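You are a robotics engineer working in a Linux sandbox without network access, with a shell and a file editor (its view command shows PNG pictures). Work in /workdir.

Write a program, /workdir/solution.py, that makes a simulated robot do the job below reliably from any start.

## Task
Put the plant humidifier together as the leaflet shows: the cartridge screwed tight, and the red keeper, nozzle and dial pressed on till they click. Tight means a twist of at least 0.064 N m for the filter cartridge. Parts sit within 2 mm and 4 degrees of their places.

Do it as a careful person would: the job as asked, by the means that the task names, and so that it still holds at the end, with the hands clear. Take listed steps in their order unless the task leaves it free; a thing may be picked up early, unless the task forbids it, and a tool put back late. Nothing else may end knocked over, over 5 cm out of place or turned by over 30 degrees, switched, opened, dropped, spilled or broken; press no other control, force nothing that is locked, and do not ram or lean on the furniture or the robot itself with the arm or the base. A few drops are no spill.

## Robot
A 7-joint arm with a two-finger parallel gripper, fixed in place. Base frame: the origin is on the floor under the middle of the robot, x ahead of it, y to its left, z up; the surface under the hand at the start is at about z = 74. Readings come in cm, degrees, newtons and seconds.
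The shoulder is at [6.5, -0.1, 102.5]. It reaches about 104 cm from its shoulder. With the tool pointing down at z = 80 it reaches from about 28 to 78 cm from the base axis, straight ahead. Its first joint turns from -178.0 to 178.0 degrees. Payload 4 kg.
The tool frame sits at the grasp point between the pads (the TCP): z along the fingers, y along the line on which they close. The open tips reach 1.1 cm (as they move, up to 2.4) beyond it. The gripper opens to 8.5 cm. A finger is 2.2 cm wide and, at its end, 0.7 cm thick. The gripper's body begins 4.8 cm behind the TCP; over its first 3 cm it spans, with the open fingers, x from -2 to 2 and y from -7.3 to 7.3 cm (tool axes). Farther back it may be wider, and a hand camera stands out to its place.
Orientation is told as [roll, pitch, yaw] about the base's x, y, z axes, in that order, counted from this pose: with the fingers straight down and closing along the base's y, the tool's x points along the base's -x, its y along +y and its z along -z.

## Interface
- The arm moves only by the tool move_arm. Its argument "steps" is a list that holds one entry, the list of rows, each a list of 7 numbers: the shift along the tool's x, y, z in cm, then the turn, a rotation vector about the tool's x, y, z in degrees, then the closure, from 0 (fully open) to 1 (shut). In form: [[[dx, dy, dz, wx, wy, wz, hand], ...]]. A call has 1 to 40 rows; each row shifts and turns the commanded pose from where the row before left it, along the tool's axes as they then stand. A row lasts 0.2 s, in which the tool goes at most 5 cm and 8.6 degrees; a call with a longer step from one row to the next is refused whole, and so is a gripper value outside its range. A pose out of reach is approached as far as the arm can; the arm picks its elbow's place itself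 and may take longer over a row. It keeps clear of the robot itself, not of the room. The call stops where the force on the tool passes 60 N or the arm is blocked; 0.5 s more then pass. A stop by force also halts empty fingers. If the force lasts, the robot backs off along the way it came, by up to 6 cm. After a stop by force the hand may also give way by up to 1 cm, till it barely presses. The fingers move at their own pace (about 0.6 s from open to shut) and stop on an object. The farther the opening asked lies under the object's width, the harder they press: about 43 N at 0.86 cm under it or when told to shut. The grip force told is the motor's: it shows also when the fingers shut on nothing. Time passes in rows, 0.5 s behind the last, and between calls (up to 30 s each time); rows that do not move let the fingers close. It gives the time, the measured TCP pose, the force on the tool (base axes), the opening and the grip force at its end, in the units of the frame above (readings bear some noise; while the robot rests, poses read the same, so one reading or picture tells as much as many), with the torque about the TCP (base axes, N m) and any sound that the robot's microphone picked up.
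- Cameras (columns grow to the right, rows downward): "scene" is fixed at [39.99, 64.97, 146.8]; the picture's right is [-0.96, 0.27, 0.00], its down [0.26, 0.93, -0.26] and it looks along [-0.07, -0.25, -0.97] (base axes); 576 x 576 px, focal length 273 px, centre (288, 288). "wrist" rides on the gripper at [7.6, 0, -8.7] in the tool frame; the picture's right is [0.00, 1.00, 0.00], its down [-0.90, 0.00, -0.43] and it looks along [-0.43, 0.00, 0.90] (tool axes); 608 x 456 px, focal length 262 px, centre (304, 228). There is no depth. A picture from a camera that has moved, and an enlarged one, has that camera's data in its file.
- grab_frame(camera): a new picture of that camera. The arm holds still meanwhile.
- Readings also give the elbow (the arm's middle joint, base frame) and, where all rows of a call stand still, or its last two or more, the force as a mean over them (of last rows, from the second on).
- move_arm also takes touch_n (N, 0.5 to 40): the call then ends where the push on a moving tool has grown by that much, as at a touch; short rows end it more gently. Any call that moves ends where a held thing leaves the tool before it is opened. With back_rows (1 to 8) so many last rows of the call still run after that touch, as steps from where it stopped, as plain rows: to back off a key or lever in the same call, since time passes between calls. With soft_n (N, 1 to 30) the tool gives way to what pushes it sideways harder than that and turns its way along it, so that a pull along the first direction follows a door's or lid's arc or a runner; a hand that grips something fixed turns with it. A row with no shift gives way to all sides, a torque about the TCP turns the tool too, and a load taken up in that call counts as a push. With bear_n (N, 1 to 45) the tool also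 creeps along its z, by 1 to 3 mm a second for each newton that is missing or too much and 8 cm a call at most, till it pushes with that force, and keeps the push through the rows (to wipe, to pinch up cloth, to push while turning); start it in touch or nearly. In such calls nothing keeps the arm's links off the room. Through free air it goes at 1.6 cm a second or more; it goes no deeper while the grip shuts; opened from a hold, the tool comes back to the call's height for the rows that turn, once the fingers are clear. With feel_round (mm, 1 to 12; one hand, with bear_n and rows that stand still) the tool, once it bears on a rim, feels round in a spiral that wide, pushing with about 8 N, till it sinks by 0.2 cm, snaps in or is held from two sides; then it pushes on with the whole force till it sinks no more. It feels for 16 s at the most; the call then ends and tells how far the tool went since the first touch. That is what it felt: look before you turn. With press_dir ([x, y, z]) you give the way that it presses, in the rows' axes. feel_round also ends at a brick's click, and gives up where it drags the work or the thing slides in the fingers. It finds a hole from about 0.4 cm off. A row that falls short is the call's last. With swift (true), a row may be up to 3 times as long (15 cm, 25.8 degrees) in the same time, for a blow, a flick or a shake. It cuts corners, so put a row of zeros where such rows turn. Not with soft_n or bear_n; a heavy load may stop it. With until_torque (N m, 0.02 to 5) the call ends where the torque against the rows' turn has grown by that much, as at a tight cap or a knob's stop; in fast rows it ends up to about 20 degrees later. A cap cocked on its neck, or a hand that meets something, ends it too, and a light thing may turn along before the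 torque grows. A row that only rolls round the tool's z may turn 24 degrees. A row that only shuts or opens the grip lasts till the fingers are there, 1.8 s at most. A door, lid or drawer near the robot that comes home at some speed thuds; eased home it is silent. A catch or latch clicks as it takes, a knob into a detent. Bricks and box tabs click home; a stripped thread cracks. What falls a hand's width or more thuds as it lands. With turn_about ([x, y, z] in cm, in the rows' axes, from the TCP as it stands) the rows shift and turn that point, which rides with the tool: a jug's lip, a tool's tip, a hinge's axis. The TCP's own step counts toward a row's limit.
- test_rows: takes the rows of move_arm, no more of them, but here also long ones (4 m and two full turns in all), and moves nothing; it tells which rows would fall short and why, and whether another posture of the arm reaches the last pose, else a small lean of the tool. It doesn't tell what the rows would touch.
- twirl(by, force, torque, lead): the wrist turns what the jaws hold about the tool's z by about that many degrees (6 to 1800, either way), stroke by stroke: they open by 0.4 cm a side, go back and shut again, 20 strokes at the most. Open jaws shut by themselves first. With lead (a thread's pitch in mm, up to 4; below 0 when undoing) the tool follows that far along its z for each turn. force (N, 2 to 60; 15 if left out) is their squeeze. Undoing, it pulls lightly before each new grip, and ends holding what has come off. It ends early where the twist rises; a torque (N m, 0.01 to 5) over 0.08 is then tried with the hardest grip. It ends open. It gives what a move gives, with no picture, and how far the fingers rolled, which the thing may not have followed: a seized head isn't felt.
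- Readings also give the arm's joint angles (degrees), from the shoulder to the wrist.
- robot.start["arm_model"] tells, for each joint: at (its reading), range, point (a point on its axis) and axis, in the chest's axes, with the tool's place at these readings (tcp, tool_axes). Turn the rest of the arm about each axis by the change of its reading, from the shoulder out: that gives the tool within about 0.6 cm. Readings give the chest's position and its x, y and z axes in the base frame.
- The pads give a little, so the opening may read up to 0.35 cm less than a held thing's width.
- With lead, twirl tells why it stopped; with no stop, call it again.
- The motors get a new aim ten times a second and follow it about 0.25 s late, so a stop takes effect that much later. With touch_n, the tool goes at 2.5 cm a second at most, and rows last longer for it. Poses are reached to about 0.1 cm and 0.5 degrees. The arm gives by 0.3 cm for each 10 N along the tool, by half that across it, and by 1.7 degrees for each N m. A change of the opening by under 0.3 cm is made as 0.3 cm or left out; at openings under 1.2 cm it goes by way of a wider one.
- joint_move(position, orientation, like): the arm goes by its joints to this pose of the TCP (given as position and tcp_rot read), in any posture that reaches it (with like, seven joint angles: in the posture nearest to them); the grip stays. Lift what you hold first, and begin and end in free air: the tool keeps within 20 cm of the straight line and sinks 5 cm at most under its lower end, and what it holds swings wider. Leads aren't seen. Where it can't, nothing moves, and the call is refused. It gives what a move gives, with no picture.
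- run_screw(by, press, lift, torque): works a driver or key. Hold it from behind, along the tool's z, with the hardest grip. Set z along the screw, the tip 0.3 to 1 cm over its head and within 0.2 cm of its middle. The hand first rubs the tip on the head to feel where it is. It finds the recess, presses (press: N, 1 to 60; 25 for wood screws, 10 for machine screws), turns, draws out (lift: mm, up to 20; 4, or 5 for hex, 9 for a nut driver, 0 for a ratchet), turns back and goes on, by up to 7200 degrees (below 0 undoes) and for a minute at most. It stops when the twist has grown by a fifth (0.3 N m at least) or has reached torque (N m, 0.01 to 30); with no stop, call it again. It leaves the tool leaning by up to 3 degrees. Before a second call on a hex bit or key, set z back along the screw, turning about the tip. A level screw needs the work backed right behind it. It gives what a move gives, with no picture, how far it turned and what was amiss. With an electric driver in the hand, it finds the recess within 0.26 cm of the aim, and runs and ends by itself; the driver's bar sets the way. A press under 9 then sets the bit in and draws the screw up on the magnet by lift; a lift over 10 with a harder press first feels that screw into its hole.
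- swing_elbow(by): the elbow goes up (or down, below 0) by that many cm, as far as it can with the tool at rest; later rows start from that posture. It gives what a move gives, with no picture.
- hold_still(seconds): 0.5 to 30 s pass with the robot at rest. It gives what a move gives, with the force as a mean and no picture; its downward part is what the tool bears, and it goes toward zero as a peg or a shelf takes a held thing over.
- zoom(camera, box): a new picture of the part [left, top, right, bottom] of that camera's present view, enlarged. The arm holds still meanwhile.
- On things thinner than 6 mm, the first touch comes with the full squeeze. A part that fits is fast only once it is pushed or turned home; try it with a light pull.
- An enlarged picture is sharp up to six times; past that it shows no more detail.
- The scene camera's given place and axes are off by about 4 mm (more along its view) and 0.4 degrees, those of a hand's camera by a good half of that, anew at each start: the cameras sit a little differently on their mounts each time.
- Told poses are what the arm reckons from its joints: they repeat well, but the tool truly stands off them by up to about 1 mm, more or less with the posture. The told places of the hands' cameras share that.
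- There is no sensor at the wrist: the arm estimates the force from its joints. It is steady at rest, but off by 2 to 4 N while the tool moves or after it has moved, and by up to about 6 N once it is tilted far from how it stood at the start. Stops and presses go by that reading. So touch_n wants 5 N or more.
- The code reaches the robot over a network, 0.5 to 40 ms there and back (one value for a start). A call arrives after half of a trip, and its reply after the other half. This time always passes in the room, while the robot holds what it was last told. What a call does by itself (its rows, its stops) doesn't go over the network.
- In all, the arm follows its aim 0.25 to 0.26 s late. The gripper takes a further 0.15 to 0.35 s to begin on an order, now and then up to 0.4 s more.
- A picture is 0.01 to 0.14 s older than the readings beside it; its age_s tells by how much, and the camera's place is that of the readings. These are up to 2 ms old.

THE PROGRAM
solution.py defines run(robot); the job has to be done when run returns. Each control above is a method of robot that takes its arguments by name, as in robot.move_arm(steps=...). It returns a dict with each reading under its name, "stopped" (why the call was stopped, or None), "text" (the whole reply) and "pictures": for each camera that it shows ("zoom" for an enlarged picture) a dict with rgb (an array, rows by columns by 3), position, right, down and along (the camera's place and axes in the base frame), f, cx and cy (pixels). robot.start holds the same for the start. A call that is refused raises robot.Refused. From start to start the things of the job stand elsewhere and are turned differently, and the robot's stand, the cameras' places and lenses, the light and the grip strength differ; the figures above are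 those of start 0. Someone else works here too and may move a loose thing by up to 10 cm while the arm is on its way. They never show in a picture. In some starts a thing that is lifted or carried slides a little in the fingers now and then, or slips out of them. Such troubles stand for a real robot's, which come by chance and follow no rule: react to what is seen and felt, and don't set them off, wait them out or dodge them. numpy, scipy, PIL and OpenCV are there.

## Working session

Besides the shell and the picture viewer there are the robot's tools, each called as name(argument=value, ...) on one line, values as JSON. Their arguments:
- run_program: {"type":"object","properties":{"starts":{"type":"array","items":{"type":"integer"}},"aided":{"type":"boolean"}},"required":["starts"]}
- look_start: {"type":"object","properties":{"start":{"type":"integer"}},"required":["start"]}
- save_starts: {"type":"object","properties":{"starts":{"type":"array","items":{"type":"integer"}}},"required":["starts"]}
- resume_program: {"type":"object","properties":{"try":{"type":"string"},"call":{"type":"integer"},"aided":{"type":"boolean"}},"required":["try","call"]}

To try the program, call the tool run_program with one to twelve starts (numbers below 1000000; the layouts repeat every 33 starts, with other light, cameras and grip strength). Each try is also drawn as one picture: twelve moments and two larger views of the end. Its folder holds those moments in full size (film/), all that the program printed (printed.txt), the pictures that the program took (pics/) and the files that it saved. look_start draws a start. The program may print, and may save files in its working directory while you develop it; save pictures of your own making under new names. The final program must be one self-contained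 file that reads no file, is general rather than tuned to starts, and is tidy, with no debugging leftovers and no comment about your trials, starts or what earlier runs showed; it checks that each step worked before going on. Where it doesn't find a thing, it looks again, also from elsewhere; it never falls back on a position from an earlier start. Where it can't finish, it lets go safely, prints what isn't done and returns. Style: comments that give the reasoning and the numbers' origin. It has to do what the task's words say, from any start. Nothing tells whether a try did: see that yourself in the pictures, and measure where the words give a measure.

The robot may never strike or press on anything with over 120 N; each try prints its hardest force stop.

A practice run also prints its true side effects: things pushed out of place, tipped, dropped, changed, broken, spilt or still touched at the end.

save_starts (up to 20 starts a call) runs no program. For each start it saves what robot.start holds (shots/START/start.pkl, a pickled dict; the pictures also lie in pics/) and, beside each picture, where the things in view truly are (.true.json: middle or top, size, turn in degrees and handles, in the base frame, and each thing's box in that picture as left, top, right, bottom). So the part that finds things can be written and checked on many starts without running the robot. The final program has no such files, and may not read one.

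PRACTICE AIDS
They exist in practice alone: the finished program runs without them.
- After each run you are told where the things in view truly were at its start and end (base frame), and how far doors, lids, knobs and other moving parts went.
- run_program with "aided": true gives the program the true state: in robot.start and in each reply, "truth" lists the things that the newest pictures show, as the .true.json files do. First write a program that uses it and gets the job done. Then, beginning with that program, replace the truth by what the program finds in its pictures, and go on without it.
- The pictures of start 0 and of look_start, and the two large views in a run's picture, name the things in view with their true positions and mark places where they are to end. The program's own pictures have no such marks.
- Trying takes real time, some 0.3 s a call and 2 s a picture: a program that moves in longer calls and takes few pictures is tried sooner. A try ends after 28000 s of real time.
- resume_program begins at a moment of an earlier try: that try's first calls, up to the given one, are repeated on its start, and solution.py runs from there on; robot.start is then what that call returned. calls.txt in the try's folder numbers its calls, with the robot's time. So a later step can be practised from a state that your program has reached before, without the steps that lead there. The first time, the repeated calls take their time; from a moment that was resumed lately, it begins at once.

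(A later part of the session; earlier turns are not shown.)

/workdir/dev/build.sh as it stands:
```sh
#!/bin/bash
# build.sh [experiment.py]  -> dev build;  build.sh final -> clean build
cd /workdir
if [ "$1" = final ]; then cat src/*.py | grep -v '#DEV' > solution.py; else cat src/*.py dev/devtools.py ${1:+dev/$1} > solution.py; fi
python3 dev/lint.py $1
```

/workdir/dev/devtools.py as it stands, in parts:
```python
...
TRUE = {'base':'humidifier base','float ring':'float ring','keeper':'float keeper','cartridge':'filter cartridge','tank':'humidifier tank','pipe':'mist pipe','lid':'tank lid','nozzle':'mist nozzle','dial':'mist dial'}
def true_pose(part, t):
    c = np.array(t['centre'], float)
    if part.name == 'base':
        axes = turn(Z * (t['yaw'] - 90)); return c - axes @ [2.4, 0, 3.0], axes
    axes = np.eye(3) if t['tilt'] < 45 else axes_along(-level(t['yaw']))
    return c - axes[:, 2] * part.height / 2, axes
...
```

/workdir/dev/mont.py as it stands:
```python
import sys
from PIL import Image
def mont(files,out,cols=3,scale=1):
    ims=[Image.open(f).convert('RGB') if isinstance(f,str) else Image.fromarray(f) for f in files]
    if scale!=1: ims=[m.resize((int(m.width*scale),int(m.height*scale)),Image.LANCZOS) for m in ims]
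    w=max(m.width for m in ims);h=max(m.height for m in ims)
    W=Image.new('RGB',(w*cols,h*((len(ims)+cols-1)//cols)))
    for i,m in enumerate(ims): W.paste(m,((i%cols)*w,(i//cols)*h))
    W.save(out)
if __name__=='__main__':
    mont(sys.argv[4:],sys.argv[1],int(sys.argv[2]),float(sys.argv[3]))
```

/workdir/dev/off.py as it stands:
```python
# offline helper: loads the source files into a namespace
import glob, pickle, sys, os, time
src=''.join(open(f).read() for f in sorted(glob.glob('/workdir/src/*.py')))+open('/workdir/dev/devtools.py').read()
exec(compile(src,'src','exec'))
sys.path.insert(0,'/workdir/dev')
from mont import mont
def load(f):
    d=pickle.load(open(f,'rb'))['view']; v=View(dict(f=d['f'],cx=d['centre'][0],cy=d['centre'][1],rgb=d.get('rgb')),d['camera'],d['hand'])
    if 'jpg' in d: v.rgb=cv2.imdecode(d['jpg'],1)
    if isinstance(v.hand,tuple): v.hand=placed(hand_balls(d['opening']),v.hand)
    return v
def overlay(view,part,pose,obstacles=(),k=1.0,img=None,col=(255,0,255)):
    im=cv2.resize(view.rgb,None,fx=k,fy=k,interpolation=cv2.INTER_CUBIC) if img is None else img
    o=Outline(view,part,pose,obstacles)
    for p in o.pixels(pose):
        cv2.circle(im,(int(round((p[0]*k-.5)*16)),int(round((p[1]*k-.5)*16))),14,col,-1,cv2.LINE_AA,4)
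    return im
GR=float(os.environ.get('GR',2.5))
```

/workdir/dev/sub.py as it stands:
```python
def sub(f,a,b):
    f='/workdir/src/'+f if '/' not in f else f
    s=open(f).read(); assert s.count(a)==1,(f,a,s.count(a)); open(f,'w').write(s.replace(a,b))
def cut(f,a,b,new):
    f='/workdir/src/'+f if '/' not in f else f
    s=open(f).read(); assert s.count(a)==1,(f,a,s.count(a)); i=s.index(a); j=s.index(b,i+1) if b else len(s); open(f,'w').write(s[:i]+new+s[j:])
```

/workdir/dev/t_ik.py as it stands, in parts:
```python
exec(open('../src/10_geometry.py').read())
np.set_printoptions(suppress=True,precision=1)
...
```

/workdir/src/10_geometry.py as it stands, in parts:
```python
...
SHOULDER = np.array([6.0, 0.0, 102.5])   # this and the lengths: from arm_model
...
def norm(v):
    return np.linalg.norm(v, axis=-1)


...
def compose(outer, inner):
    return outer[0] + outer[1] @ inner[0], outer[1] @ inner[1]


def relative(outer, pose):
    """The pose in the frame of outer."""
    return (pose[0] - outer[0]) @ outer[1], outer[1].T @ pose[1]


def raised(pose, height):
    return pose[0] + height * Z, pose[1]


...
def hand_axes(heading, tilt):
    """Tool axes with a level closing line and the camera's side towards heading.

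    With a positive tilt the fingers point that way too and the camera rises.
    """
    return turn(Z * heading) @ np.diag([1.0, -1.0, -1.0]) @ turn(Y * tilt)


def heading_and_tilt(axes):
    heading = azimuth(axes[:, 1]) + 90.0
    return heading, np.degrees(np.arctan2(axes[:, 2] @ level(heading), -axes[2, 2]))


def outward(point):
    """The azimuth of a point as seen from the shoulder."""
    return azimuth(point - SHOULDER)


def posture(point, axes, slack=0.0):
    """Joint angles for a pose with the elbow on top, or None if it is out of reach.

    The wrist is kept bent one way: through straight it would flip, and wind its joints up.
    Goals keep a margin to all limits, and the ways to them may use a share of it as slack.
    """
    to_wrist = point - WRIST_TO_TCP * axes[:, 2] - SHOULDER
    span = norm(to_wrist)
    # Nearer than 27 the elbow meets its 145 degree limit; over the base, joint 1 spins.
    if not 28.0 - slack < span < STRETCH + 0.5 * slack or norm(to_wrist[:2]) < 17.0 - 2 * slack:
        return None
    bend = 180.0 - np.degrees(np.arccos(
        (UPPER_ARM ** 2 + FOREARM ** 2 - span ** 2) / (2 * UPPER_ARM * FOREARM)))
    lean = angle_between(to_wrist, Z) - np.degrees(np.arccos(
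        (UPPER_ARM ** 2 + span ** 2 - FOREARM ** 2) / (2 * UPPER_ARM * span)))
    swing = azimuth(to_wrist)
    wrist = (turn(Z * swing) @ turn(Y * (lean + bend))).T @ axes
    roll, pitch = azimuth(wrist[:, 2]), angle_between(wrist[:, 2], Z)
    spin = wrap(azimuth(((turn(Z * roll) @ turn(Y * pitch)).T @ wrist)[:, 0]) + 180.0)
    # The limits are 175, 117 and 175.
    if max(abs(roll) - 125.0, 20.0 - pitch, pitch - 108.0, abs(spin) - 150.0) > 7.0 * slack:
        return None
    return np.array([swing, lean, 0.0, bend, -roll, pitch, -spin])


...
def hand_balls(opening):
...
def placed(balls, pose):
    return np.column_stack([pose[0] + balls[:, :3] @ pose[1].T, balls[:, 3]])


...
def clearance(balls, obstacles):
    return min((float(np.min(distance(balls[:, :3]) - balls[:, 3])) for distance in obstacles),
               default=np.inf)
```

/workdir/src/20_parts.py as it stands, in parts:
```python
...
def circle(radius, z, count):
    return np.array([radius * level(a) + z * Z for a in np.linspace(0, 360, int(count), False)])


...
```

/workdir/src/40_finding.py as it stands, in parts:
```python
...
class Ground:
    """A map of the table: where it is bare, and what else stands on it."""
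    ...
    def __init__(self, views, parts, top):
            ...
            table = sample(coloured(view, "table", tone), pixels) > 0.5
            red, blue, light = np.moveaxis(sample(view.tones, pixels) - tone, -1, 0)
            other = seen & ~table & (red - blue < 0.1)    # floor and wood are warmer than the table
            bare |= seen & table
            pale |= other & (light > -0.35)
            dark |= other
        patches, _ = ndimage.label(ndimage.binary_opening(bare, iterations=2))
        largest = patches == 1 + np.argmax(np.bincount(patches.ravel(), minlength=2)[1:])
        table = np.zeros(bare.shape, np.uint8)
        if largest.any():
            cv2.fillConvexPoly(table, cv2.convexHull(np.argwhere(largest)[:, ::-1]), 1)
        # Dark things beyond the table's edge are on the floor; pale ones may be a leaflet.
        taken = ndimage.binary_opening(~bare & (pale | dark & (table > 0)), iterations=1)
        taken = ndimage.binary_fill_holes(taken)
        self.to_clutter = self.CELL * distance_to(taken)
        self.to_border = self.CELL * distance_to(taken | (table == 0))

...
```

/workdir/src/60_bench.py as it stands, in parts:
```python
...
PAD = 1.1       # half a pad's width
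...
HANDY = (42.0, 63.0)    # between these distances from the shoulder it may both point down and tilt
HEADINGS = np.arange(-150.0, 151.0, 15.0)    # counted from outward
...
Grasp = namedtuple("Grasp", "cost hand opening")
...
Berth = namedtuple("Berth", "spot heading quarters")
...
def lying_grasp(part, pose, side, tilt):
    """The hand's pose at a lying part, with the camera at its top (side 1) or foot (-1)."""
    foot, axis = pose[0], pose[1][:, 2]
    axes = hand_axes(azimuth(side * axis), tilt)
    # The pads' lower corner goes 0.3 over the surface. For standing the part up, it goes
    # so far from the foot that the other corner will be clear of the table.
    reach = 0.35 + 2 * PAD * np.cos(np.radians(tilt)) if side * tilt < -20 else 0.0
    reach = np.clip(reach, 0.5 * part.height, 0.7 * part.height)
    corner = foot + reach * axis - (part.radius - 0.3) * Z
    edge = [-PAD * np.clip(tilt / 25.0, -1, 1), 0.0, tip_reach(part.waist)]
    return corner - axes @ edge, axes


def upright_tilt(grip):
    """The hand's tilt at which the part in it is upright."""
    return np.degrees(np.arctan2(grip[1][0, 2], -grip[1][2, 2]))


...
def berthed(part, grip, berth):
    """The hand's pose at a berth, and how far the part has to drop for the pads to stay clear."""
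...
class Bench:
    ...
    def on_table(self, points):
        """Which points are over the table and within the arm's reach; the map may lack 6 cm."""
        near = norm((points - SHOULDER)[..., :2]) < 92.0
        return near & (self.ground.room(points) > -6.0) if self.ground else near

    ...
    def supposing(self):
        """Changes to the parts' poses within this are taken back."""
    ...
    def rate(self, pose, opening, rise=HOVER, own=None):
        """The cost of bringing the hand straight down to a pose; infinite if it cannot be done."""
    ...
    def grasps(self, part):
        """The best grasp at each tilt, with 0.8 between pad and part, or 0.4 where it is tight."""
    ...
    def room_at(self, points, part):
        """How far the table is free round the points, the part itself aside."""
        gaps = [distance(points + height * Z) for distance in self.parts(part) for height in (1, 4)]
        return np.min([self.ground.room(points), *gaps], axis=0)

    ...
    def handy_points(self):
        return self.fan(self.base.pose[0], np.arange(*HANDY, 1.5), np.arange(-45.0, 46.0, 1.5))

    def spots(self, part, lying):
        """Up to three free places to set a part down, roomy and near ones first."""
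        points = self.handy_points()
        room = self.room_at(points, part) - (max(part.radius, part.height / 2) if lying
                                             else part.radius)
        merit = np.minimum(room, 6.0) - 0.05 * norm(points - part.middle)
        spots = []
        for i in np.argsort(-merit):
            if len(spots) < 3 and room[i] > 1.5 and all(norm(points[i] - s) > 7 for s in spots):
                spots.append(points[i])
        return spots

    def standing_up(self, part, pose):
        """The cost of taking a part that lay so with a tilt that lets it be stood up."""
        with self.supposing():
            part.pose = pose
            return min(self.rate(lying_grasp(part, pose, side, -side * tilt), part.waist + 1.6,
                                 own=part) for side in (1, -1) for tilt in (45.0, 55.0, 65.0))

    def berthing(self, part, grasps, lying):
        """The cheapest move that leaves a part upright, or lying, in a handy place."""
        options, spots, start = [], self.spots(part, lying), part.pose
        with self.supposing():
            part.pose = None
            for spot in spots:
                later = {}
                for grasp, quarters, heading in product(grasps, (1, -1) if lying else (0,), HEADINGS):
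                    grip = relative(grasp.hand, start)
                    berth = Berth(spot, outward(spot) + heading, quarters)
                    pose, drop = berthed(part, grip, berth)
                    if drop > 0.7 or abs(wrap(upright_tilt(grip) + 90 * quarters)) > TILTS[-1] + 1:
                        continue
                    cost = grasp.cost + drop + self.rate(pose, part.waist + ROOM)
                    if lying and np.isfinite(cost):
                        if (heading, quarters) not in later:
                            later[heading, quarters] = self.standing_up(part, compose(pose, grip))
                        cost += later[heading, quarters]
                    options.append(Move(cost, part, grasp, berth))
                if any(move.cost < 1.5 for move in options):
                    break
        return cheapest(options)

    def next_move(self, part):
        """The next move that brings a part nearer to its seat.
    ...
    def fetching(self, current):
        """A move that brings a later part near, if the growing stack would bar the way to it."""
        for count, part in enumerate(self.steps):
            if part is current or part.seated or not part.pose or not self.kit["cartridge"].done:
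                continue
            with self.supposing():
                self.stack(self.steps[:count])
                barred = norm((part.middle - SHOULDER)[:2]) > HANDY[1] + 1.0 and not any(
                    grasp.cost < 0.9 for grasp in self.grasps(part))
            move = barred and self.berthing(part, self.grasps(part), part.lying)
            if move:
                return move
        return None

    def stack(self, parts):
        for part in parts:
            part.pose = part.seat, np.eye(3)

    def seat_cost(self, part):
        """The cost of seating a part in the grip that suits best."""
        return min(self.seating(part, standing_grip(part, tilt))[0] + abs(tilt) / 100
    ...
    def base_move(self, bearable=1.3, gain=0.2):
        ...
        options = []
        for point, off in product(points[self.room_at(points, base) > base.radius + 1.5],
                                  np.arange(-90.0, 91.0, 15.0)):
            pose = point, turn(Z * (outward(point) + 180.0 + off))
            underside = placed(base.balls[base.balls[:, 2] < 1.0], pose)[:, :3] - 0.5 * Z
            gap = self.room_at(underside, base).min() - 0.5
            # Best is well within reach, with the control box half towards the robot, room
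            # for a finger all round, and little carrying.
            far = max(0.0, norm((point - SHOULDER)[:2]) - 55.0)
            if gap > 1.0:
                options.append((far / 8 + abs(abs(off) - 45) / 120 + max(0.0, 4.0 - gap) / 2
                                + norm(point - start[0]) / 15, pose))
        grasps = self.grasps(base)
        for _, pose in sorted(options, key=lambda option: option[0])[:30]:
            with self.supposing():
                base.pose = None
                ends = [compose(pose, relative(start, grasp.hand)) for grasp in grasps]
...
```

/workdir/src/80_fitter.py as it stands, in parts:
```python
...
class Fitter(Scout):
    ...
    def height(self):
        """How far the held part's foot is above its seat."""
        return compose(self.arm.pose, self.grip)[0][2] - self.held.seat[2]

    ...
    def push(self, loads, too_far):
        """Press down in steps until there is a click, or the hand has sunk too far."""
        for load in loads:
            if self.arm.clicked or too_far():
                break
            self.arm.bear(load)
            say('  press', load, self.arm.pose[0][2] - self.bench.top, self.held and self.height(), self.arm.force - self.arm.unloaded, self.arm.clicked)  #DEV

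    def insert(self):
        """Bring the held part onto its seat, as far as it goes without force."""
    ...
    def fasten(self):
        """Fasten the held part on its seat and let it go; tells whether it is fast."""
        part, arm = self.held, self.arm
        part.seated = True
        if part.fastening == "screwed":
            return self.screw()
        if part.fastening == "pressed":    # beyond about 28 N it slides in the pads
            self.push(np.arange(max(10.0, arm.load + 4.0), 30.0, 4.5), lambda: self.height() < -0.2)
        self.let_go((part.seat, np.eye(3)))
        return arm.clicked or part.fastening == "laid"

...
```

```bash
cd /workdir && cat > dev/t_at.py <<'E'
exec(open('/workdir/dev/off.py').read())
def bench_at(d,upto,seated=()):
    b=Bench(); fs=sorted(glob.glob(d+'/k*.pkl')); T={}; views=[]; first=True
    for f in fs:
        k=pickle.load(open(f,'rb')); n=int(f.split('/')[-1][1:4])
        if n>upto: break
        if 'cal_' in f and first:
            first=False
            for nm,p in b.kit.items(): p.pose=true_pose(p,T[TRUE[nm]])
            b.ground=Ground(views,b.kit.values(),74.)
        T.update(k['truth'])
        if first and 'survey' in f: views.append((load(f),k['tone']))
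    for nm,p in b.kit.items(): p.pose=true_pose(p,T[TRUE[nm]])
    for nm in seated: b.kit[nm].seated=b.kit[nm].done=True
    return b
def draw(b,marks=()):
    g=b.ground; im=np.dstack([(g.to_clutter<0)*255,np.clip(g.to_border*25,0,255),g.to_border*0]).astype(np.uint8); im=cv2.resize(im,None,fx=3,fy=3,interpolation=0)
    P=lambda p: tuple(((p[:2]+120)*6).astype(int))
    for p in b.kit.values(): cv2.circle(im,P(p.middle),int(p.radius*6),(0,0,255),1)
    for m in marks: cv2.drawMarker(im,P(m),(255,255,255),0,8)
    return im[630:1410,600:1440][::-1]
E
cat > /tmp/t.py <<'E'
exec(open('/workdir/dev/t_at.py').read())
b=bench_at('runs/024_start12',110,['float ring','keeper']); p=b.kit['cartridge']
print(p.pose, outward(p.middle), norm((p.middle-SHOULDER)[:2]))
G=b.grasps(p); 
for g in G: print(round(g.cost,2), np.round(heading_and_tilt(g.hand[1])), round(upright_tilt(relative(g.hand,p.pose))))
print(b.spots(p,False), b.spots(p,True)); print(b.next_move(p))
mont([draw(b,b.spots(p,False))],'v/a.png',1,1)
E
python3 /tmp/t.py
```

```text
Traceback (most recent call last):
  File "/tmp/t.py", line 2, in <module>
    b=bench_at('runs/024_start12',110,['float ring','keeper']); p=b.kit['cartridge']
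  File "<string>", line 10, in bench_at
  File "src", line 786, in __init__
  File "src", line 549, in past_hand
cv2.error: OpenCV(4.12.0) :-1: error: (-5:Bad argument) in function 'resize'
> Overload resolution failed:
>  - Can't parse 'dsize'. Sequence item with index 0 has a wrong type
>  - Can't parse 'dsize'. Sequence item with index 0 has a wrong type
```

```bash
cd /workdir && python3 - <<'E'
import sys; sys.path.insert(0,'/workdir/dev')
from sub import *
sub('/workdir/dev/off.py',"""    if 'jpg' in d: v.rgb=cv2.imdecode(d['jpg'],1)
""","""    if 'jpg' in d: v.rgb=cv2.imdecode(d['jpg'],1); v.size=np.array(v.rgb.shape[1::-1])
""")
E
python3 /tmp/t.py
```

```text
(array([38.51, 24.14, 75.3 ]), array([[-0.  , -0.79,  0.62],
       [ 0.  ,  0.62,  0.79],
       [-1.  ,  0.  , -0.  ]])) 37.16973010135226 42.040575638304475
0.81 [ 52. -45.] 45
0.51 [ 52. -40.] 50
0.41 [ 52. -35.] 55
0.35 [ 52. -30.] 60
0.27 [ 52. -25.] 65
0.21 [ 52. -20.] 70
0.16 [ 52. -15.] 75
0.1 [ 52. -10.] 80
0.05 [52. -5.] 85
0.14 [52.  0.] 90
0.35 [52.  5.] 95
[array([39.44, 25.41, 74.  ]), array([22.26, 38.73, 74.  ]), array([34.25, 31.08, 74.  ])] [array([39.44, 25.41, 74.  ]), array([21.24, 39.14, 74.  ]), array([15.57, 43.97, 74.  ])]
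Move(cost=np.float64(0.4153507788622696), part=<__main__.Part object at 0x7fd6357736f0>, grasp=Grasp(cost=np.float64(0.054716703976821095), hand=(array([39.49, 25.39, 76.68]), array([[ 0.61,  0.79, -0.05],
       [ 0.79, -0.62, -0.07],
       [-0.09,  0.  , -1.  ]])), opening=4.2), berth=Berth(spot=array([39.44, 25.41, 74.  ]), heading=np.float64(52.224254220930746), quarters=-1))
```

View /workdir/v/a.png

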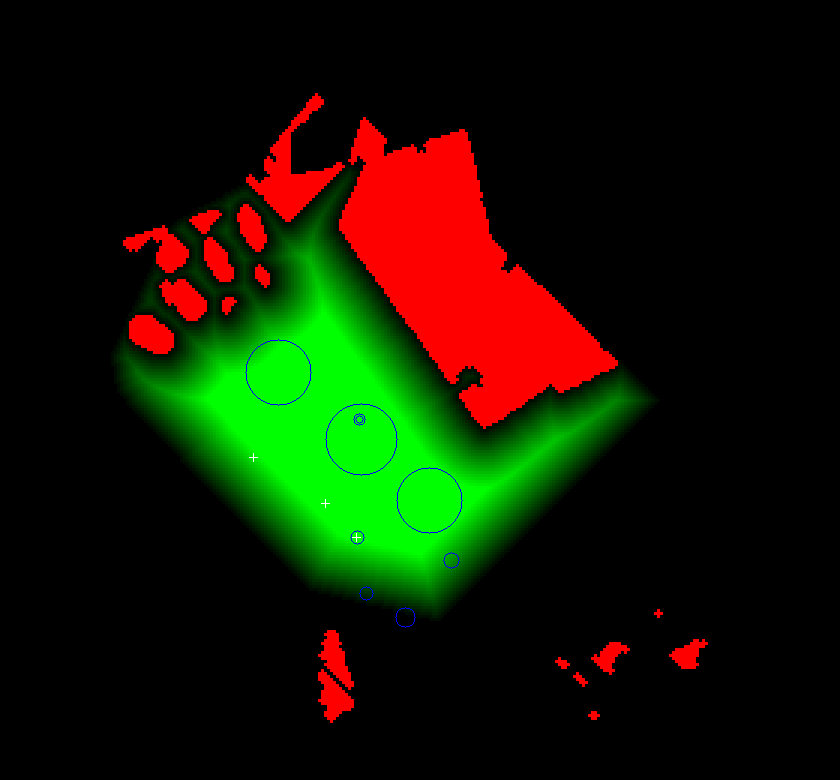

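```bash
cd /workdir && cat > /tmp/t.py <<'E'
exec(open('/workdir/dev/t_at.py').read())
b=bench_at('runs/024_start12',110,['float ring','keeper']); p=b.kit['cartridge']
G=b.grasps(p); start=p.pose; spots=b.spots(p,False); p.pose=None
for g in G[:4]:
    grip=relative(g.hand,start)
    for s in spots:
        out=[]
        for h in HEADINGS:
            pose,drop=berthed(p,grip,Berth(s,outward(s)+h,0))
            out.append('P' if posture(*pose) is None else 'T' if clearance(placed(hand_balls(3.3),pose),[b.table])<.1 else '%.1f'%b.rate(pose,3.3))
        print(round(upright_tilt(grip)),'drop %.2f'%drop,' '.join(out))
E
python3 /tmp/t.py
```

```text
45 drop 0.00 P P P P P P P P P P P P P P P P P P P P P
45 drop 0.00 P P P P P P P P P P P P P P P P P P P P P
45 drop 0.00 P P P P P P P P P P P P P P P P P P P P P
50 drop 0.00 P P P P P P P P P P P P P P P P P P P P P
50 drop 0.00 P P P P P P P P P P P P P P P P P P P P P
50 drop 0.00 P P P P P P P P P P P P P P P P P P P P P
55 drop 0.00 P P P P P P P P P P P P P P P P P P P P P
55 drop 0.00 P P P P P P P P P P P P P P P P P P P P P
55 drop 0.00 P P P P P P P P P P P P P P P P P P P P P
60 drop 0.00 P P P P P P P P P P P P P P P P P P P P P
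60 drop 0.00 P P P P P P P P P P P P P P P P P P P P P
60 drop 0.00 P P P P P P P P P P P P P P P P P P P P P
```

```bash
cd /workdir && cat > /tmp/t.py <<'E'
exec(open('/workdir/dev/off.py').read())
for t in (65,55,45,40,-40,-45,-55):
    print('tilt',t)
    for r in (38,42,44,46,48,52,56,60,64,68):
        out=[]
        for h in HEADINGS[HEADINGS>=0]:
            pose=SHOULDER*[1,1,0]+r*X+76.5*Z,hand_axes(h,t); J=[posture(*raised(pose,z)) for z in (-.5,4)]
            out.append(' . ' if any(j is None for j in J) else '%.1f'%max(map(strain,J)))
        print('  ',r,' '.join(out))
E
python3 /tmp/t.py
```

```text
tilt 65
   38  .   .   .   .   .   .   .   .   .   .   . 
   42  .   .   .   .   .   .   .   .   .   .   . 
   44  .   .   .   .   .   .   .   .   .   .   . 
   46  .   .   .   .   .   .   .   .   .   .   . 
   48  .   .   .   .   .   .   .   .   .   .   . 
   52  .   .   .   .   .   .  0.6 0.6  .   .   . 
   56  .   .   .   .   .  0.7 0.6 0.9  .   .   . 
   60  .   .   .   .   .  0.6 0.5  .   .   .   . 
   64  .   .   .   .  0.8 0.6 0.8  .   .   .   . 
   68  .   .   .   .  0.7 0.5  .   .   .   .   . 
tilt 55
   38  .   .   .   .   .   .   .   .   .   .   . 
   42  .   .   .   .   .   .   .   .   .   .   . 
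   44  .   .   .   .   .   .   .   .   .   .   . 
   46  .   .   .   .   .   .   .   .   .   .   . 
   48  .   .   .   .   .   .   .  0.6  .   .   . 
   52  .   .   .   .   .   .  0.6 0.5 0.8  .   . 
   56  .   .   .   .   .  0.6 0.5 0.5  .   .   . 
   60  .   .   .   .  0.7 0.6 0.5 0.9  .   .   . 
   64  .   .   .   .  0.7 0.5 0.6  .   .   .   . 
   68  .   .   .  0.8 0.6 0.5  .   .   .   .   . 
tilt 45
   38  .   .   .   .   .   .   .   .   .   .   . 
   42  .   .   .   .   .   .   .   .   .   .   . 
   44  .   .   .   .   .   .   .   .   .   .   . 
   46  .   .   .   .   .   .  0.6 0.6  .   .   . 
   48  .   .   .   .   .   .  0.5 0.5  .   .   . 
   52  .   .   .   .   .  0.6 0.5 0.5 0.5  .   . 
   56  .   .   .   .  0.7 0.5 0.5 0.5 0.8  .   . 
   60  .   .   .  0.8 0.6 0.5 0.4 0.5  .   .   . 
   64  .   .  1.1 0.7 0.5 0.4 0.4  .   .   .   . 
   68  .   .  1.0 0.6 0.5 0.4 0.7  .   .   .   . 
tilt 40
   38  .   .   .   .   .   .   .   .   .   .   . 
   42  .   .   .   .   .   .   .   .   .   .   . 
   44  .   .   .   .   .   .  0.6  .   .   .   . 
   46  .   .   .   .   .  0.6 0.5 0.5  .   .   . 
   48  .   .   .   .   .  0.6 0.5 0.5 0.6  .   . 
   52  .   .   .   .  0.7 0.5 0.5 0.5 0.5  .   . 
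   56  .   .   .  0.8 0.6 0.5 0.4 0.5 0.5  .   . 
   60  .   .  1.1 0.7 0.5 0.4 0.4 0.4  .   .   . 
   64  .   .  1.0 0.6 0.5 0.4 0.4 0.8  .   .   . 
   68  .   .  0.9 0.5 0.4 0.3 0.6  .   .   .   . 
tilt -40
   38 0.0 0.0 0.0 0.0 0.0 0.0 0.0 0.1 0.3  .   . 
   42 0.0 0.0 0.0 0.0 0.0 0.0 0.0 0.1 0.2 0.6  . 
   44 0.0 0.0 0.0 0.0 0.0 0.0 0.0 0.1 0.2 0.5  . 
   46 0.1 0.1 0.0 0.0 0.0 0.0 0.0 0.1 0.2 0.4  . 
   48 0.2 0.2 0.1 0.0 0.0 0.0 0.0 0.1 0.2 0.4  . 
   52  .   .   .  0.1 0.0 0.0 0.0 0.1 0.2 0.3 0.6
   56  .   .   .   .  0.1 0.1 0.1 0.1 0.2 0.3 0.6
   60  .   .   .   .   .  0.1 0.1 0.1 0.2 0.3 0.6
   64  .   .   .   .   .  0.6 0.1 0.1 0.2 0.3 0.6
   68  .   .   .   .   .   .  0.4 0.1 0.2 0.3 0.6
tilt -45
   38 0.0 0.0 0.0 0.0 0.0 0.0 0.0 0.1 0.3  .   . 
   42 0.1 0.1 0.0 0.0 0.0 0.0 0.0 0.1 0.2 0.6  . 
   44 0.2 0.2 0.1 0.0 0.0 0.0 0.0 0.1 0.2 0.5  . 
   46  .  0.2 0.1 0.0 0.0 0.0 0.0 0.1 0.2 0.4  . 
   48  .   .  0.2 0.1 0.0 0.0 0.0 0.1 0.2 0.4  . 
   52  .   .   .  0.4 0.0 0.0 0.0 0.1 0.2 0.4  . 
   56  .   .   .   .  0.3 0.0 0.1 0.1 0.2 0.3 0.5
   60  .   .   .   .   .  0.2 0.1 0.1 0.2 0.3 0.5
   64  .   .   .   .   .   .  0.1 0.1 0.2 0.3 0.5
   68  .   .   .   .   .   .  0.5 0.1 0.2 0.3 0.5
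tilt -55
   38 0.2 0.2 0.1 0.0 0.0 0.0 0.0 0.1 0.3  .   . 
   42  .   .  0.3 0.1 0.0 0.0 0.0 0.1 0.2 0.6  . 
   44  .   .   .  0.2 0.0 0.0 0.0 0.1 0.2 0.5  . 
   46  .   .   .  0.2 0.0 0.0 0.0 0.1 0.2 0.4  . 
   48  .   .   .   .  0.1 0.0 0.0 0.1 0.2 0.4  . 
   52  .   .   .   .  0.3 0.0 0.1 0.1 0.2 0.4  . 
   56  .   .   .   .   .  0.1 0.1 0.1 0.2 0.4  . 
   60  .   .   .   .   .  0.6 0.1 0.1 0.2 0.4  . 
   64  .   .   .   .   .   .  0.2 0.2 0.2 0.4 0.5
   68  .   .   .   .   .   .   .  0.2 0.2 0.3 0.5
```

```bash
cd /workdir && cat > /tmp/ed.py <<'E'
import sys; sys.path.insert(0,'/workdir/dev')
from sub import *
cut('60_bench.py','    def spots(self, part, lying):','    def berthing(','''    def spots(self, part, lying):
        """Up to ten free places to set a part down; roomy, handy and near ones first."""
        points = self.handy_points()
        room = self.room_at(points, part) - (max(part.radius, part.height / 2) if lying
                                             else part.radius)
        merit = (np.minimum(room, 6.0) - 0.1 * np.abs(reach(points) - np.mean(HANDY))
                 - 0.05 * norm(points - part.middle))
        spots = []
        for i in np.argsort(-merit):
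            if len(spots) < 10 and room[i] > 1.5 and all(norm(points[i] - s) > 5 for s in spots):
                spots.append(points[i])
        return spots

    def standing_up(self, part, pose, onward):
        """The cost of standing a part up that lay so.

        Setting it down costs the same wherever it lay; onward keeps that for each grip.
        """
        costs = []
        with self.supposing():
            part.pose = pose
            for side, tilt in product((1, -1), (45.0, 55.0, 65.0)):
                grasp = Grasp(0.0, lying_grasp(part, pose, side, -side * tilt), part.waist + 1.6)
                cost = self.rate(grasp.hand, grasp.opening, own=part)
                if np.isfinite(cost) and (side, tilt) not in onward:
                    move = self.berthing(part, [grasp], False)
                    onward[side, tilt] = move.cost if move else np.inf
                costs.append(cost + onward.get((side, tilt), 0.0))
        return min(costs)

''')
sub('60_bench.py','options, spots, start = [], self.spots(part, lying), part.pose','options, onward, spots, start = [], {}, self.spots(part, lying), part.pose')
sub('60_bench.py','self.standing_up(part, compose(pose, grip))','self.standing_up(part, compose(pose, grip), onward)')
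sub('60_bench.py','if any(move.cost < 1.5 for move in options):','if any(move.cost < 1.5 + 0.3 * lying for move in options):')
sub('10_geometry.py','''def posture(point, axes, slack=0.0):''','''def reach(points):
    """The level distance of points from the shoulder."""
    return norm((points - SHOULDER)[..., :2])


def posture(point, axes, slack=0.0):''')
sub('60_bench.py','near = norm((points - SHOULDER)[..., :2]) < 92.0','near = reach(points) < 92.0')
sub('60_bench.py','norm((part.middle - SHOULDER)[:2]) > HANDY','reach(part.middle) > HANDY')
sub('60_bench.py','max(0.0, norm((point - SHOULDER)[:2]) - 55.0)','max(0.0, reach(point) - 55.0)')
sub('60_bench.py','''    reach = 0.35 + 2 * PAD * np.cos(np.radians(tilt)) if side * tilt < -20 else 0.0
    reach = np.clip(reach, 0.5 * part.height, 0.7 * part.height)
    corner = foot + reach * axis - (part.radius - 0.3) * Z
''','''    along = 0.35 + 2 * PAD * np.cos(np.radians(tilt)) if side * tilt < -20 else 0.0
    along = np.clip(along, 0.5 * part.height, 0.7 * part.height)
    corner = foot + along * axis - (part.radius - 0.3) * Z
''')
sub('40_finding.py','''        table = np.zeros(bare.shape, np.uint8)
        if largest.any():
            cv2.fillConvexPoly(table, cv2.convexHull(np.argwhere(largest)[:, ::-1]), 1)
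''','''        for part in parts:
            largest |= norm((cells - part.middle)[..., :2]) < part.radius + 0.5
        table = np.zeros(bare.shape, np.uint8)
        cv2.fillConvexPoly(table, cv2.convexHull(np.argwhere(largest)[:, ::-1]), 1)
''')
sub('80_fitter.py','''        if part.fastening == "pressed":    # beyond about 28 N it slides in the pads
            self.push(np.arange(max(10.0, arm.load + 4.0), 30.0, 4.5), lambda: self.height() < -0.2)
''','''        if part.fastening == "pressed":    # at about the grip's force it slides in the pads
            loads = np.arange(max(10.0, arm.load + 4.0), np.clip(arm.reply["grip_force"], 30, 46), 4.5)
            self.push(loads, lambda: self.height() < -0.2)
''')
E
python3 /tmp/ed.py && dev/build.sh && cat > /tmp/t.py <<'E'
exec(open('/workdir/dev/t_at.py').read())
b=bench_at('runs/024_start12',110,['float ring','keeper']); p=b.kit['cartridge']
t=time.time(); m=b.next_move(p); print(m.cost,m.berth,heading_and_tilt(m.grasp.hand[1]),time.time()-t)
E
python3 /tmp/t.py; python3 dev/t_plan.py 1 2 5 6 7 8 9 11
```

```text
NO ATTR view __dict__ 1997
1.0959388960950376 Berth(spot=array([15.89, 45.44, 74.  ]), heading=np.float64(-27.275745779069254), quarters=0) (np.float64(52.0), np.float64(-40.00000000000001)) 0.186279296875
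 1 r=59 box=6 c=inf | -> r=57 box=150 c=1.02 by 3 | floa 5 | keep 5 | cart -5q-1 40q0 0 | tank 0 | pipe 25 | lid 0 | nozz -5 | dial -25 7s
 2 r=65 box=172 c=1.07 | floa 0 | keep -5 | cart -25q0 0 | tank 10 | pipe 10 | lid 5 | nozz 5 | dial -30 7s
 5 r=64 box=-169 c=1.04 | floa -5 | keep 0 | cart -30q0 0 | tank 5 | pipe 20 | lid 0 | nozz 5 | dial -20 6s
 6 r=61 box=-176 c=1.21 | floa 0 | keep 0 | cart 0q1 -35q0 0 | tank 0 | pipe 10 | lid 0 | nozz 0 | dial -30 7s
 7 r=57 box=178 c=1.32 | -> r=52 box=135 c=1.01 by 5 | floa -10 | keep 5 | cart 5q-1 40q0 0 | tank 0 | pipe 15 | lid 0 | nozz 25 | dial -20 7s
 8 r=62 box=-149 c=0.95 | floa 0 | keep -5 | cart -25q0 0 | tank 10 | pipe 10 | lid 0 | nozz 0 | dial -20 6s
 9 r=57 box=2 c=inf | -> r=54 box=135 c=1.00 by 3 | floa 0 | keep 0 | cart -30q0 0 | tank 5 | pipe 20 | lid 0 | nozz -5 | dial -20 7s
11 r=70 box=-168 c=inf | -> r=54 box=135 c=1.00 by 21 | floa 0 | keep 0 | cart -25q0 0 | tank 0 | pipe 15 | lid 0 | nozz 20 | dial -25 6s
```

run_program(starts=[12,13,14,15,16,17,18,19], aided=true)

```text
start 12: the program ran to its end; ended at 937 s after 596 calls; force stops 0; side effects: none; picture: runs/025_start12/film.png
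truly, at the start (base frame, cm): humidifier base middle [40.0, 39.3, 77.0], turned -40.0 degrees; float ring middle [43.9, 27.5, 74.7], turned 135.0 degrees; humidifier tank middle [26.4, 52.9, 79.0], turned 160.0 degrees; mist pipe middle [55.3, 21.5, 81.5], turned 157.0 degrees; tank lid middle [51.6, 31.6, 75.4], turned 135.0 degrees; float keeper middle [27.2, 34.8, 74.7], turned -112.0 degrees; filter cartridge middle [36.2, 18.7, 75.3], turned -18.0 degrees; mist nozzle middle [47.6, 12.0, 75.3], turned -158.0 degrees; mist dial middle [41.1, 16.1, 74.9], turned -163.0 degrees; white name label middle [67.9, 7.8, 78.7], turned -45.0 degrees; purple name label middle [72.1, 12.0, 78.7], turned -45.0 degrees; label holder middle [70.0, 9.9, 75.5], turned -45.0 degrees; purple corm cup middle [72.7, 0.1, 77.6], turned -125.0 degrees
truly, at the end (base frame, cm): humidifier base middle [38.7, 43.0, 77.0], turned -89.0 degrees; humidifier tank middle [41.0, 43.0, 83.4], turned 139.0 degrees; mist pipe middle [41.0, 43.0, 84.9], turned -174.0 degrees; tank lid middle [41.0, 43.0, 89.1], turned 151.0 degrees; mist nozzle middle [41.0, 43.0, 92.8], turned -119.0 degrees; mist dial middle [32.3, 42.9, 77.8], turned -40.0 degrees; heat sink middle [6.4, 58.5, 75.5], turned 135.0 degrees; thumb knob middle [18.9, 62.4, 75.3], turned 135.0 degrees; heat sink middle [12.0, 64.0, 75.5], turned 135.0 degrees; light module middle [-1.8, 57.8, 74.9], turned 135.0 degrees; thumb knob middle [24.2, 67.7, 75.3], turned 135.0 degrees; lamp shade middle [17.3, 69.6, 76.2], turned 135.0 degrees
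At the tank: the tank has been moved.
The humidifier is put together.

start 13: the program ran to its end; ended at 1192 s after 701 calls; force stops 0; side effects: none; picture: runs/025_start13/film.png
truly, at the start (base frame, cm): humidifier base middle [55.7, 37.1, 77.0], turned -57.0 degrees; float ring middle [45.8, 22.0, 74.7], turned 175.0 degrees; humidifier tank middle [37.0, 52.2, 79.0], turned -116.0 degrees; mist pipe middle [79.6, 33.8, 81.5], turned 151.0 degrees; tank lid middle [67.8, 26.3, 75.4], turned 133.0 degrees; float keeper middle [58.1, 16.9, 74.7], turned -179.0 degrees; filter cartridge middle [32.8, 34.1, 75.3], turned -134.0 degrees; mist nozzle middle [64.3, 15.0, 75.3], turned -150.0 degrees; mist dial middle [44.4, 41.4, 74.9], turned 32.0 degrees
truly, at the end (base frame, cm): humidifier base middle [55.7, 37.4, 77.0], turned -64.0 degrees; humidifier tank middle [57.9, 38.5, 83.4], turned -139.0 degrees; mist pipe middle [79.6, 33.8, 81.5], turned 151.0 degrees; tank lid middle [67.8, 26.3, 75.4], turned 133.0 degrees; mist nozzle middle [64.3, 15.0, 75.3], turned -150.0 degrees; mist dial middle [44.4, 41.4, 74.9], turned 32.0 degrees
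At the pipe: the pipe is no longer where it was.
At the pipe: the pipe is no longer where it was.
At the pipe: the pipe is no longer where it was.
At the pipe: the pipe is no longer where it was.
At the pipe: the pipe is no longer where it was.
At the pipe: the pipe is no longer where it was.
At the pipe: the pipe is no longer where it was.
At the pipe: the pipe is no longer where it was.
At the pipe: the pipe is no longer where it was.
At the pipe: the pipe is no longer where it was.
At the pipe: the pipe is no longer where it was.
At the pipe: the pipe is no longer where it was.
Not done: pipe, lid, nozzle, dial.

start 14: the program ran to its end; ended at 860 s after 532 calls; force stops 0; side effects: none; picture: runs/025_start14/film.png
truly, at the start (base frame, cm): humidifier base middle [33.0, 44.6, 77.0], turned -43.0 degrees; float ring middle [51.1, 46.4, 74.7], turned 54.0 degrees; humidifier tank middle [19.6, 54.1, 79.0], turned -83.0 degrees; mist pipe middle [58.9, 41.3, 81.5], turned 164.0 degrees; tank lid middle [47.2, 30.4, 75.4], turned 131.0 degrees; float keeper middle [37.1, 33.8, 74.7], turned -14.0 degrees; filter cartridge middle [25.9, 27.9, 75.3], turned -168.0 degrees; mist nozzle middle [37.8, 22.8, 75.3], turned 23.0 degrees; mist dial middle [48.0, 57.1, 74.9], turned 145.0 degrees; thumb knob middle [11.8, 69.5, 75.3], turned 135.0 degrees; heat sink middle [-0.6, 65.5, 75.5], turned 135.0 degrees; heat sink middle [4.9, 71.1, 75.5], turned 135.0 degrees; thumb knob middle [17.1, 74.8, 75.3], turned 135.0 degrees; light module middle [-8.9, 64.9, 74.9], turned 135.0 degrees; lamp shade middle [10.2, 76.7, 76.2], turned 135.0 degrees
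truly, at the end (base frame, cm): humidifier base middle [33.2, 44.5, 77.0], turned -45.0 degrees; humidifier tank middle [34.9, 46.2, 83.4], turned -100.0 degrees; mist pipe middle [34.9, 46.2, 84.9], turned -174.0 degrees; tank lid middle [34.8, 46.2, 89.1], turned 154.0 degrees; mist nozzle middle [34.9, 46.2, 92.8], turned 48.0 degrees; mist dial middle [28.7, 40.0, 77.8], turned 93.0 degrees; heat sink middle [-0.6, 65.5, 75.5], turned 135.0 degrees; thumb knob middle [11.8, 69.5, 75.3], turned 135.0 degrees; heat sink middle [4.9, 71.1, 75.5], turned 135.0 degrees
The humidifier is put together.

start 15: the program ran to its end; ended at 920 s after 572 calls; force stops 0; side effects: none; picture: runs/025_start15/film.png
truly, at the start (base frame, cm): humidifier base middle [62.6, 22.5, 77.0], turned -169.0 degrees; float ring middle [39.4, -13.3, 74.7], turned 173.0 degrees; humidifier tank middle [44.1, 34.3, 79.0], turned 126.0 degrees; mist pipe middle [64.4, -3.4, 81.5], turned 94.0 degrees; tank lid middle [50.3, -10.9, 75.4], turned 107.0 degrees; float keeper middle [40.7, -4.0, 74.7], turned 93.0 degrees; filter cartridge middle [40.0, 19.5, 75.3], turned 39.0 degrees; mist nozzle middle [42.1, 11.4, 75.3], turned 148.0 degrees; mist dial middle [61.3, -8.4, 74.9], turned 65.0 degrees; thumb knob middle [57.5, 40.8, 75.3], turned 90.0 degrees; heat sink middle [45.9, 46.8, 75.5], turned 90.0 degrees; heat sink middle [53.7, 46.8, 75.5], turned 90.0 degrees; thumb knob middle [65.0, 40.8, 75.3], turned 90.0 degrees
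truly, at the end (base frame, cm): humidifier base middle [62.6, 22.4, 77.0], turned -171.0 degrees; humidifier tank middle [63.0, 20.0, 83.4], turned 102.0 degrees; mist pipe middle [62.9, 20.0, 84.9], turned 116.0 degrees; tank lid middle [62.9, 20.0, 89.1], turned 141.0 degrees; mist nozzle middle [62.9, 20.0, 92.8], turned 118.0 degrees; mist dial middle [61.6, 28.7, 77.8], turned 162.0 degrees; thumb knob middle [57.5, 40.8, 75.3], turned 90.0 degrees; heat sink middle [45.9, 46.8, 75.5], turned 90.0 degrees; heat sink middle [53.7, 46.8, 75.5], turned 90.0 degrees; thumb knob middle [65.0, 40.8, 75.3], turned 90.0 degrees
The humidifier is put together.

start 16: the program ran to its end; ended at 957 s after 601 calls; force stops 0; side effects: none; picture: runs/025_start16/film.png
truly, at the start (base frame, cm): humidifier base middle [42.0, 43.2, 77.0], turned 136.0 degrees; float ring middle [28.8, 54.5, 74.7], turned -64.0 degrees; humidifier tank middle [35.1, 63.1, 79.0], turned 49.0 degrees; mist pipe middle [58.0, 46.6, 81.5], turned 132.0 degrees; tank lid middle [54.2, 34.2, 75.4], turned 112.0 degrees; float keeper middle [40.0, 29.3, 74.7], turned 8.0 degrees; filter cartridge middle [23.3, 45.7, 75.3], turned -142.0 degrees; mist nozzle middle [46.6, 26.2, 75.3], turned 44.0 degrees; mist dial middle [55.2, 51.5, 74.9], turned 168.0 degrees
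truly, at the end (base frame, cm): humidifier base middle [38.1, 41.1, 77.0], turned -85.0 degrees; humidifier tank middle [40.4, 41.3, 83.4], turned 35.0 degrees; mist pipe middle [40.5, 41.3, 84.9], turned 141.0 degrees; tank lid middle [40.4, 41.3, 89.1], turned 127.0 degrees; mist nozzle middle [40.4, 41.3, 92.8], turned 62.0 degrees; mist dial middle [31.7, 40.6, 77.8], turned 104.0 degrees; heat sink middle [10.0, 69.1, 75.5], turned 135.0 degrees
At the keeper: the keeper has been moved.
The humidifier is put together.

start 17: the program ran to its end; ended at 955 s after 600 calls; force stops 0; side effects: none; picture: runs/025_start17/film.png
truly, at the start (base frame, cm): humidifier base middle [51.4, 43.4, 77.0], turned -38.0 degrees; float ring middle [56.0, 10.4, 74.7], turned -51.0 degrees; humidifier tank middle [39.1, 57.5, 79.0], turned 152.0 degrees; mist pipe middle [71.7, 34.2, 81.5], turned 144.0 degrees; tank lid middle [56.6, 24.9, 75.4], turned 40.0 degrees; float keeper middle [34.2, 43.6, 74.7], turned -163.0 degrees; filter cartridge middle [27.6, 44.5, 75.3], turned -158.0 degrees; mist nozzle middle [45.8, 29.2, 75.3], turned -103.0 degrees; mist dial middle [68.1, 29.9, 74.9], turned 152.0 degrees; heat sink middle [17.0, 62.0, 75.5], turned 135.0 degrees
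truly, at the end (base frame, cm): humidifier base middle [42.1, 39.3, 77.0], turned -75.0 degrees; humidifier tank middle [44.4, 39.9, 83.4], turned 138.0 degrees; mist pipe middle [44.4, 39.9, 84.9], turned 163.0 degrees; tank lid middle [44.3, 39.9, 89.1], turned 59.0 degrees; mist nozzle middle [44.4, 39.9, 92.8], turned -17.0 degrees; mist dial middle [35.9, 37.6, 77.8], turned 101.0 degrees; heat sink middle [17.0, 62.0, 75.5], turned 135.0 degrees; light module middle [8.8, 61.4, 74.9], turned 135.0 degrees; thumb knob middle [29.5, 66.0, 75.3], turned 135.0 degrees; heat sink middle [22.6, 67.5, 75.5], turned 135.0 degrees
At the float ring: the base is not where it was.
The humidifier is put together.

start 18: the program ran to its end; ended at 996 s after 624 calls; force stops 0; side effects: none; picture: runs/025_start18/film.png
truly, at the start (base frame, cm): humidifier base middle [42.1, 37.6, 77.0], turned -42.0 degrees; float ring middle [47.3, 26.6, 74.7], turned 48.0 degrees; humidifier tank middle [32.5, 57.2, 79.0], turned -46.0 degrees; mist pipe middle [66.4, 39.8, 81.5], turned 170.0 degrees; tank lid middle [56.2, 30.1, 75.4], turned 130.0 degrees; float keeper middle [34.4, 28.7, 74.7], turned -34.0 degrees; filter cartridge middle [25.0, 40.2, 75.3], turned 69.0 degrees; mist nozzle middle [49.4, 18.2, 75.3], turned 90.0 degrees; mist dial middle [57.1, 51.2, 74.9], turned 9.0 degrees; heat sink middle [10.0, 62.0, 75.5], turned 135.0 degrees; light module middle [1.7, 61.4, 74.9], turned 135.0 degrees; heat sink middle [15.5, 67.5, 75.5], turned 135.0 degrees; thumb knob middle [22.4, 66.0, 75.3], turned 135.0 degrees; lamp shade middle [20.8, 73.1, 76.2], turned 135.0 degrees; thumb knob middle [27.7, 71.3, 75.3], turned 135.0 degrees
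truly, at the end (base frame, cm): humidifier base middle [40.8, 38.8, 77.0], turned -88.0 degrees; humidifier tank middle [43.2, 38.8, 83.4], turned -66.0 degrees; mist pipe middle [43.2, 38.8, 84.9], turned -177.0 degrees; tank lid middle [43.2, 38.8, 89.1], turned 146.0 degrees; mist nozzle middle [43.2, 38.8, 92.8], turned 114.0 degrees; mist dial middle [34.4, 38.5, 77.8], turned -54.0 degrees; heat sink middle [10.0, 62.0, 75.5], turned 135.0 degrees; thumb knob middle [22.4, 66.0, 75.3], turned 135.0 degrees; heat sink middle [15.5, 67.5, 75.5], turned 135.0 degrees; light module middle [1.7, 61.4, 74.9], turned 135.0 degrees
At the cartridge: the cartridge slipped out of the fingers.
The humidifier is put together.

start 19: the program ran to its end; ended at 973 s after 603 calls; force stops 0; side effects: none; picture: runs/025_start19/film.png
truly, at the start (base frame, cm): humidifier base middle [51.7, 49.4, 77.0], turned -27.0 degrees; float ring middle [29.1, 55.5, 74.7], turned 96.0 degrees; humidifier tank middle [40.5, 66.4, 79.0], turned 9.0 degrees; mist pipe middle [73.8, 42.7, 81.5], turned 125.0 degrees; tank lid middle [61.9, 36.9, 75.4], turned -142.0 degrees; float keeper middle [30.8, 46.6, 74.7], turned 74.0 degrees; filter cartridge middle [36.2, 43.3, 75.3], turned -96.0 degrees; mist nozzle middle [49.3, 27.7, 75.3], turned 55.0 degrees; mist dial middle [39.3, 36.5, 74.9], turned 86.0 degrees; heat sink middle [17.0, 69.1, 75.5], turned 135.0 degrees; light module middle [8.8, 68.4, 74.9], turned 135.0 degrees; heat sink middle [22.6, 74.6, 75.5], turned 135.0 degrees; thumb knob middle [29.5, 73.0, 75.3], turned 135.0 degrees
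truly, at the end (base frame, cm): humidifier base middle [47.4, 43.7, 77.0], turned -5.0 degrees; humidifier tank middle [47.6, 46.1, 83.4], turned -5.0 degrees; mist pipe middle [47.6, 46.1, 84.9], turned 171.0 degrees; tank lid middle [47.6, 46.1, 89.1], turned -127.0 degrees; mist nozzle middle [47.6, 46.1, 92.8], turned 70.0 degrees; mist dial middle [46.8, 37.3, 77.8], turned -130.0 degrees
The humidifier is put together.
```

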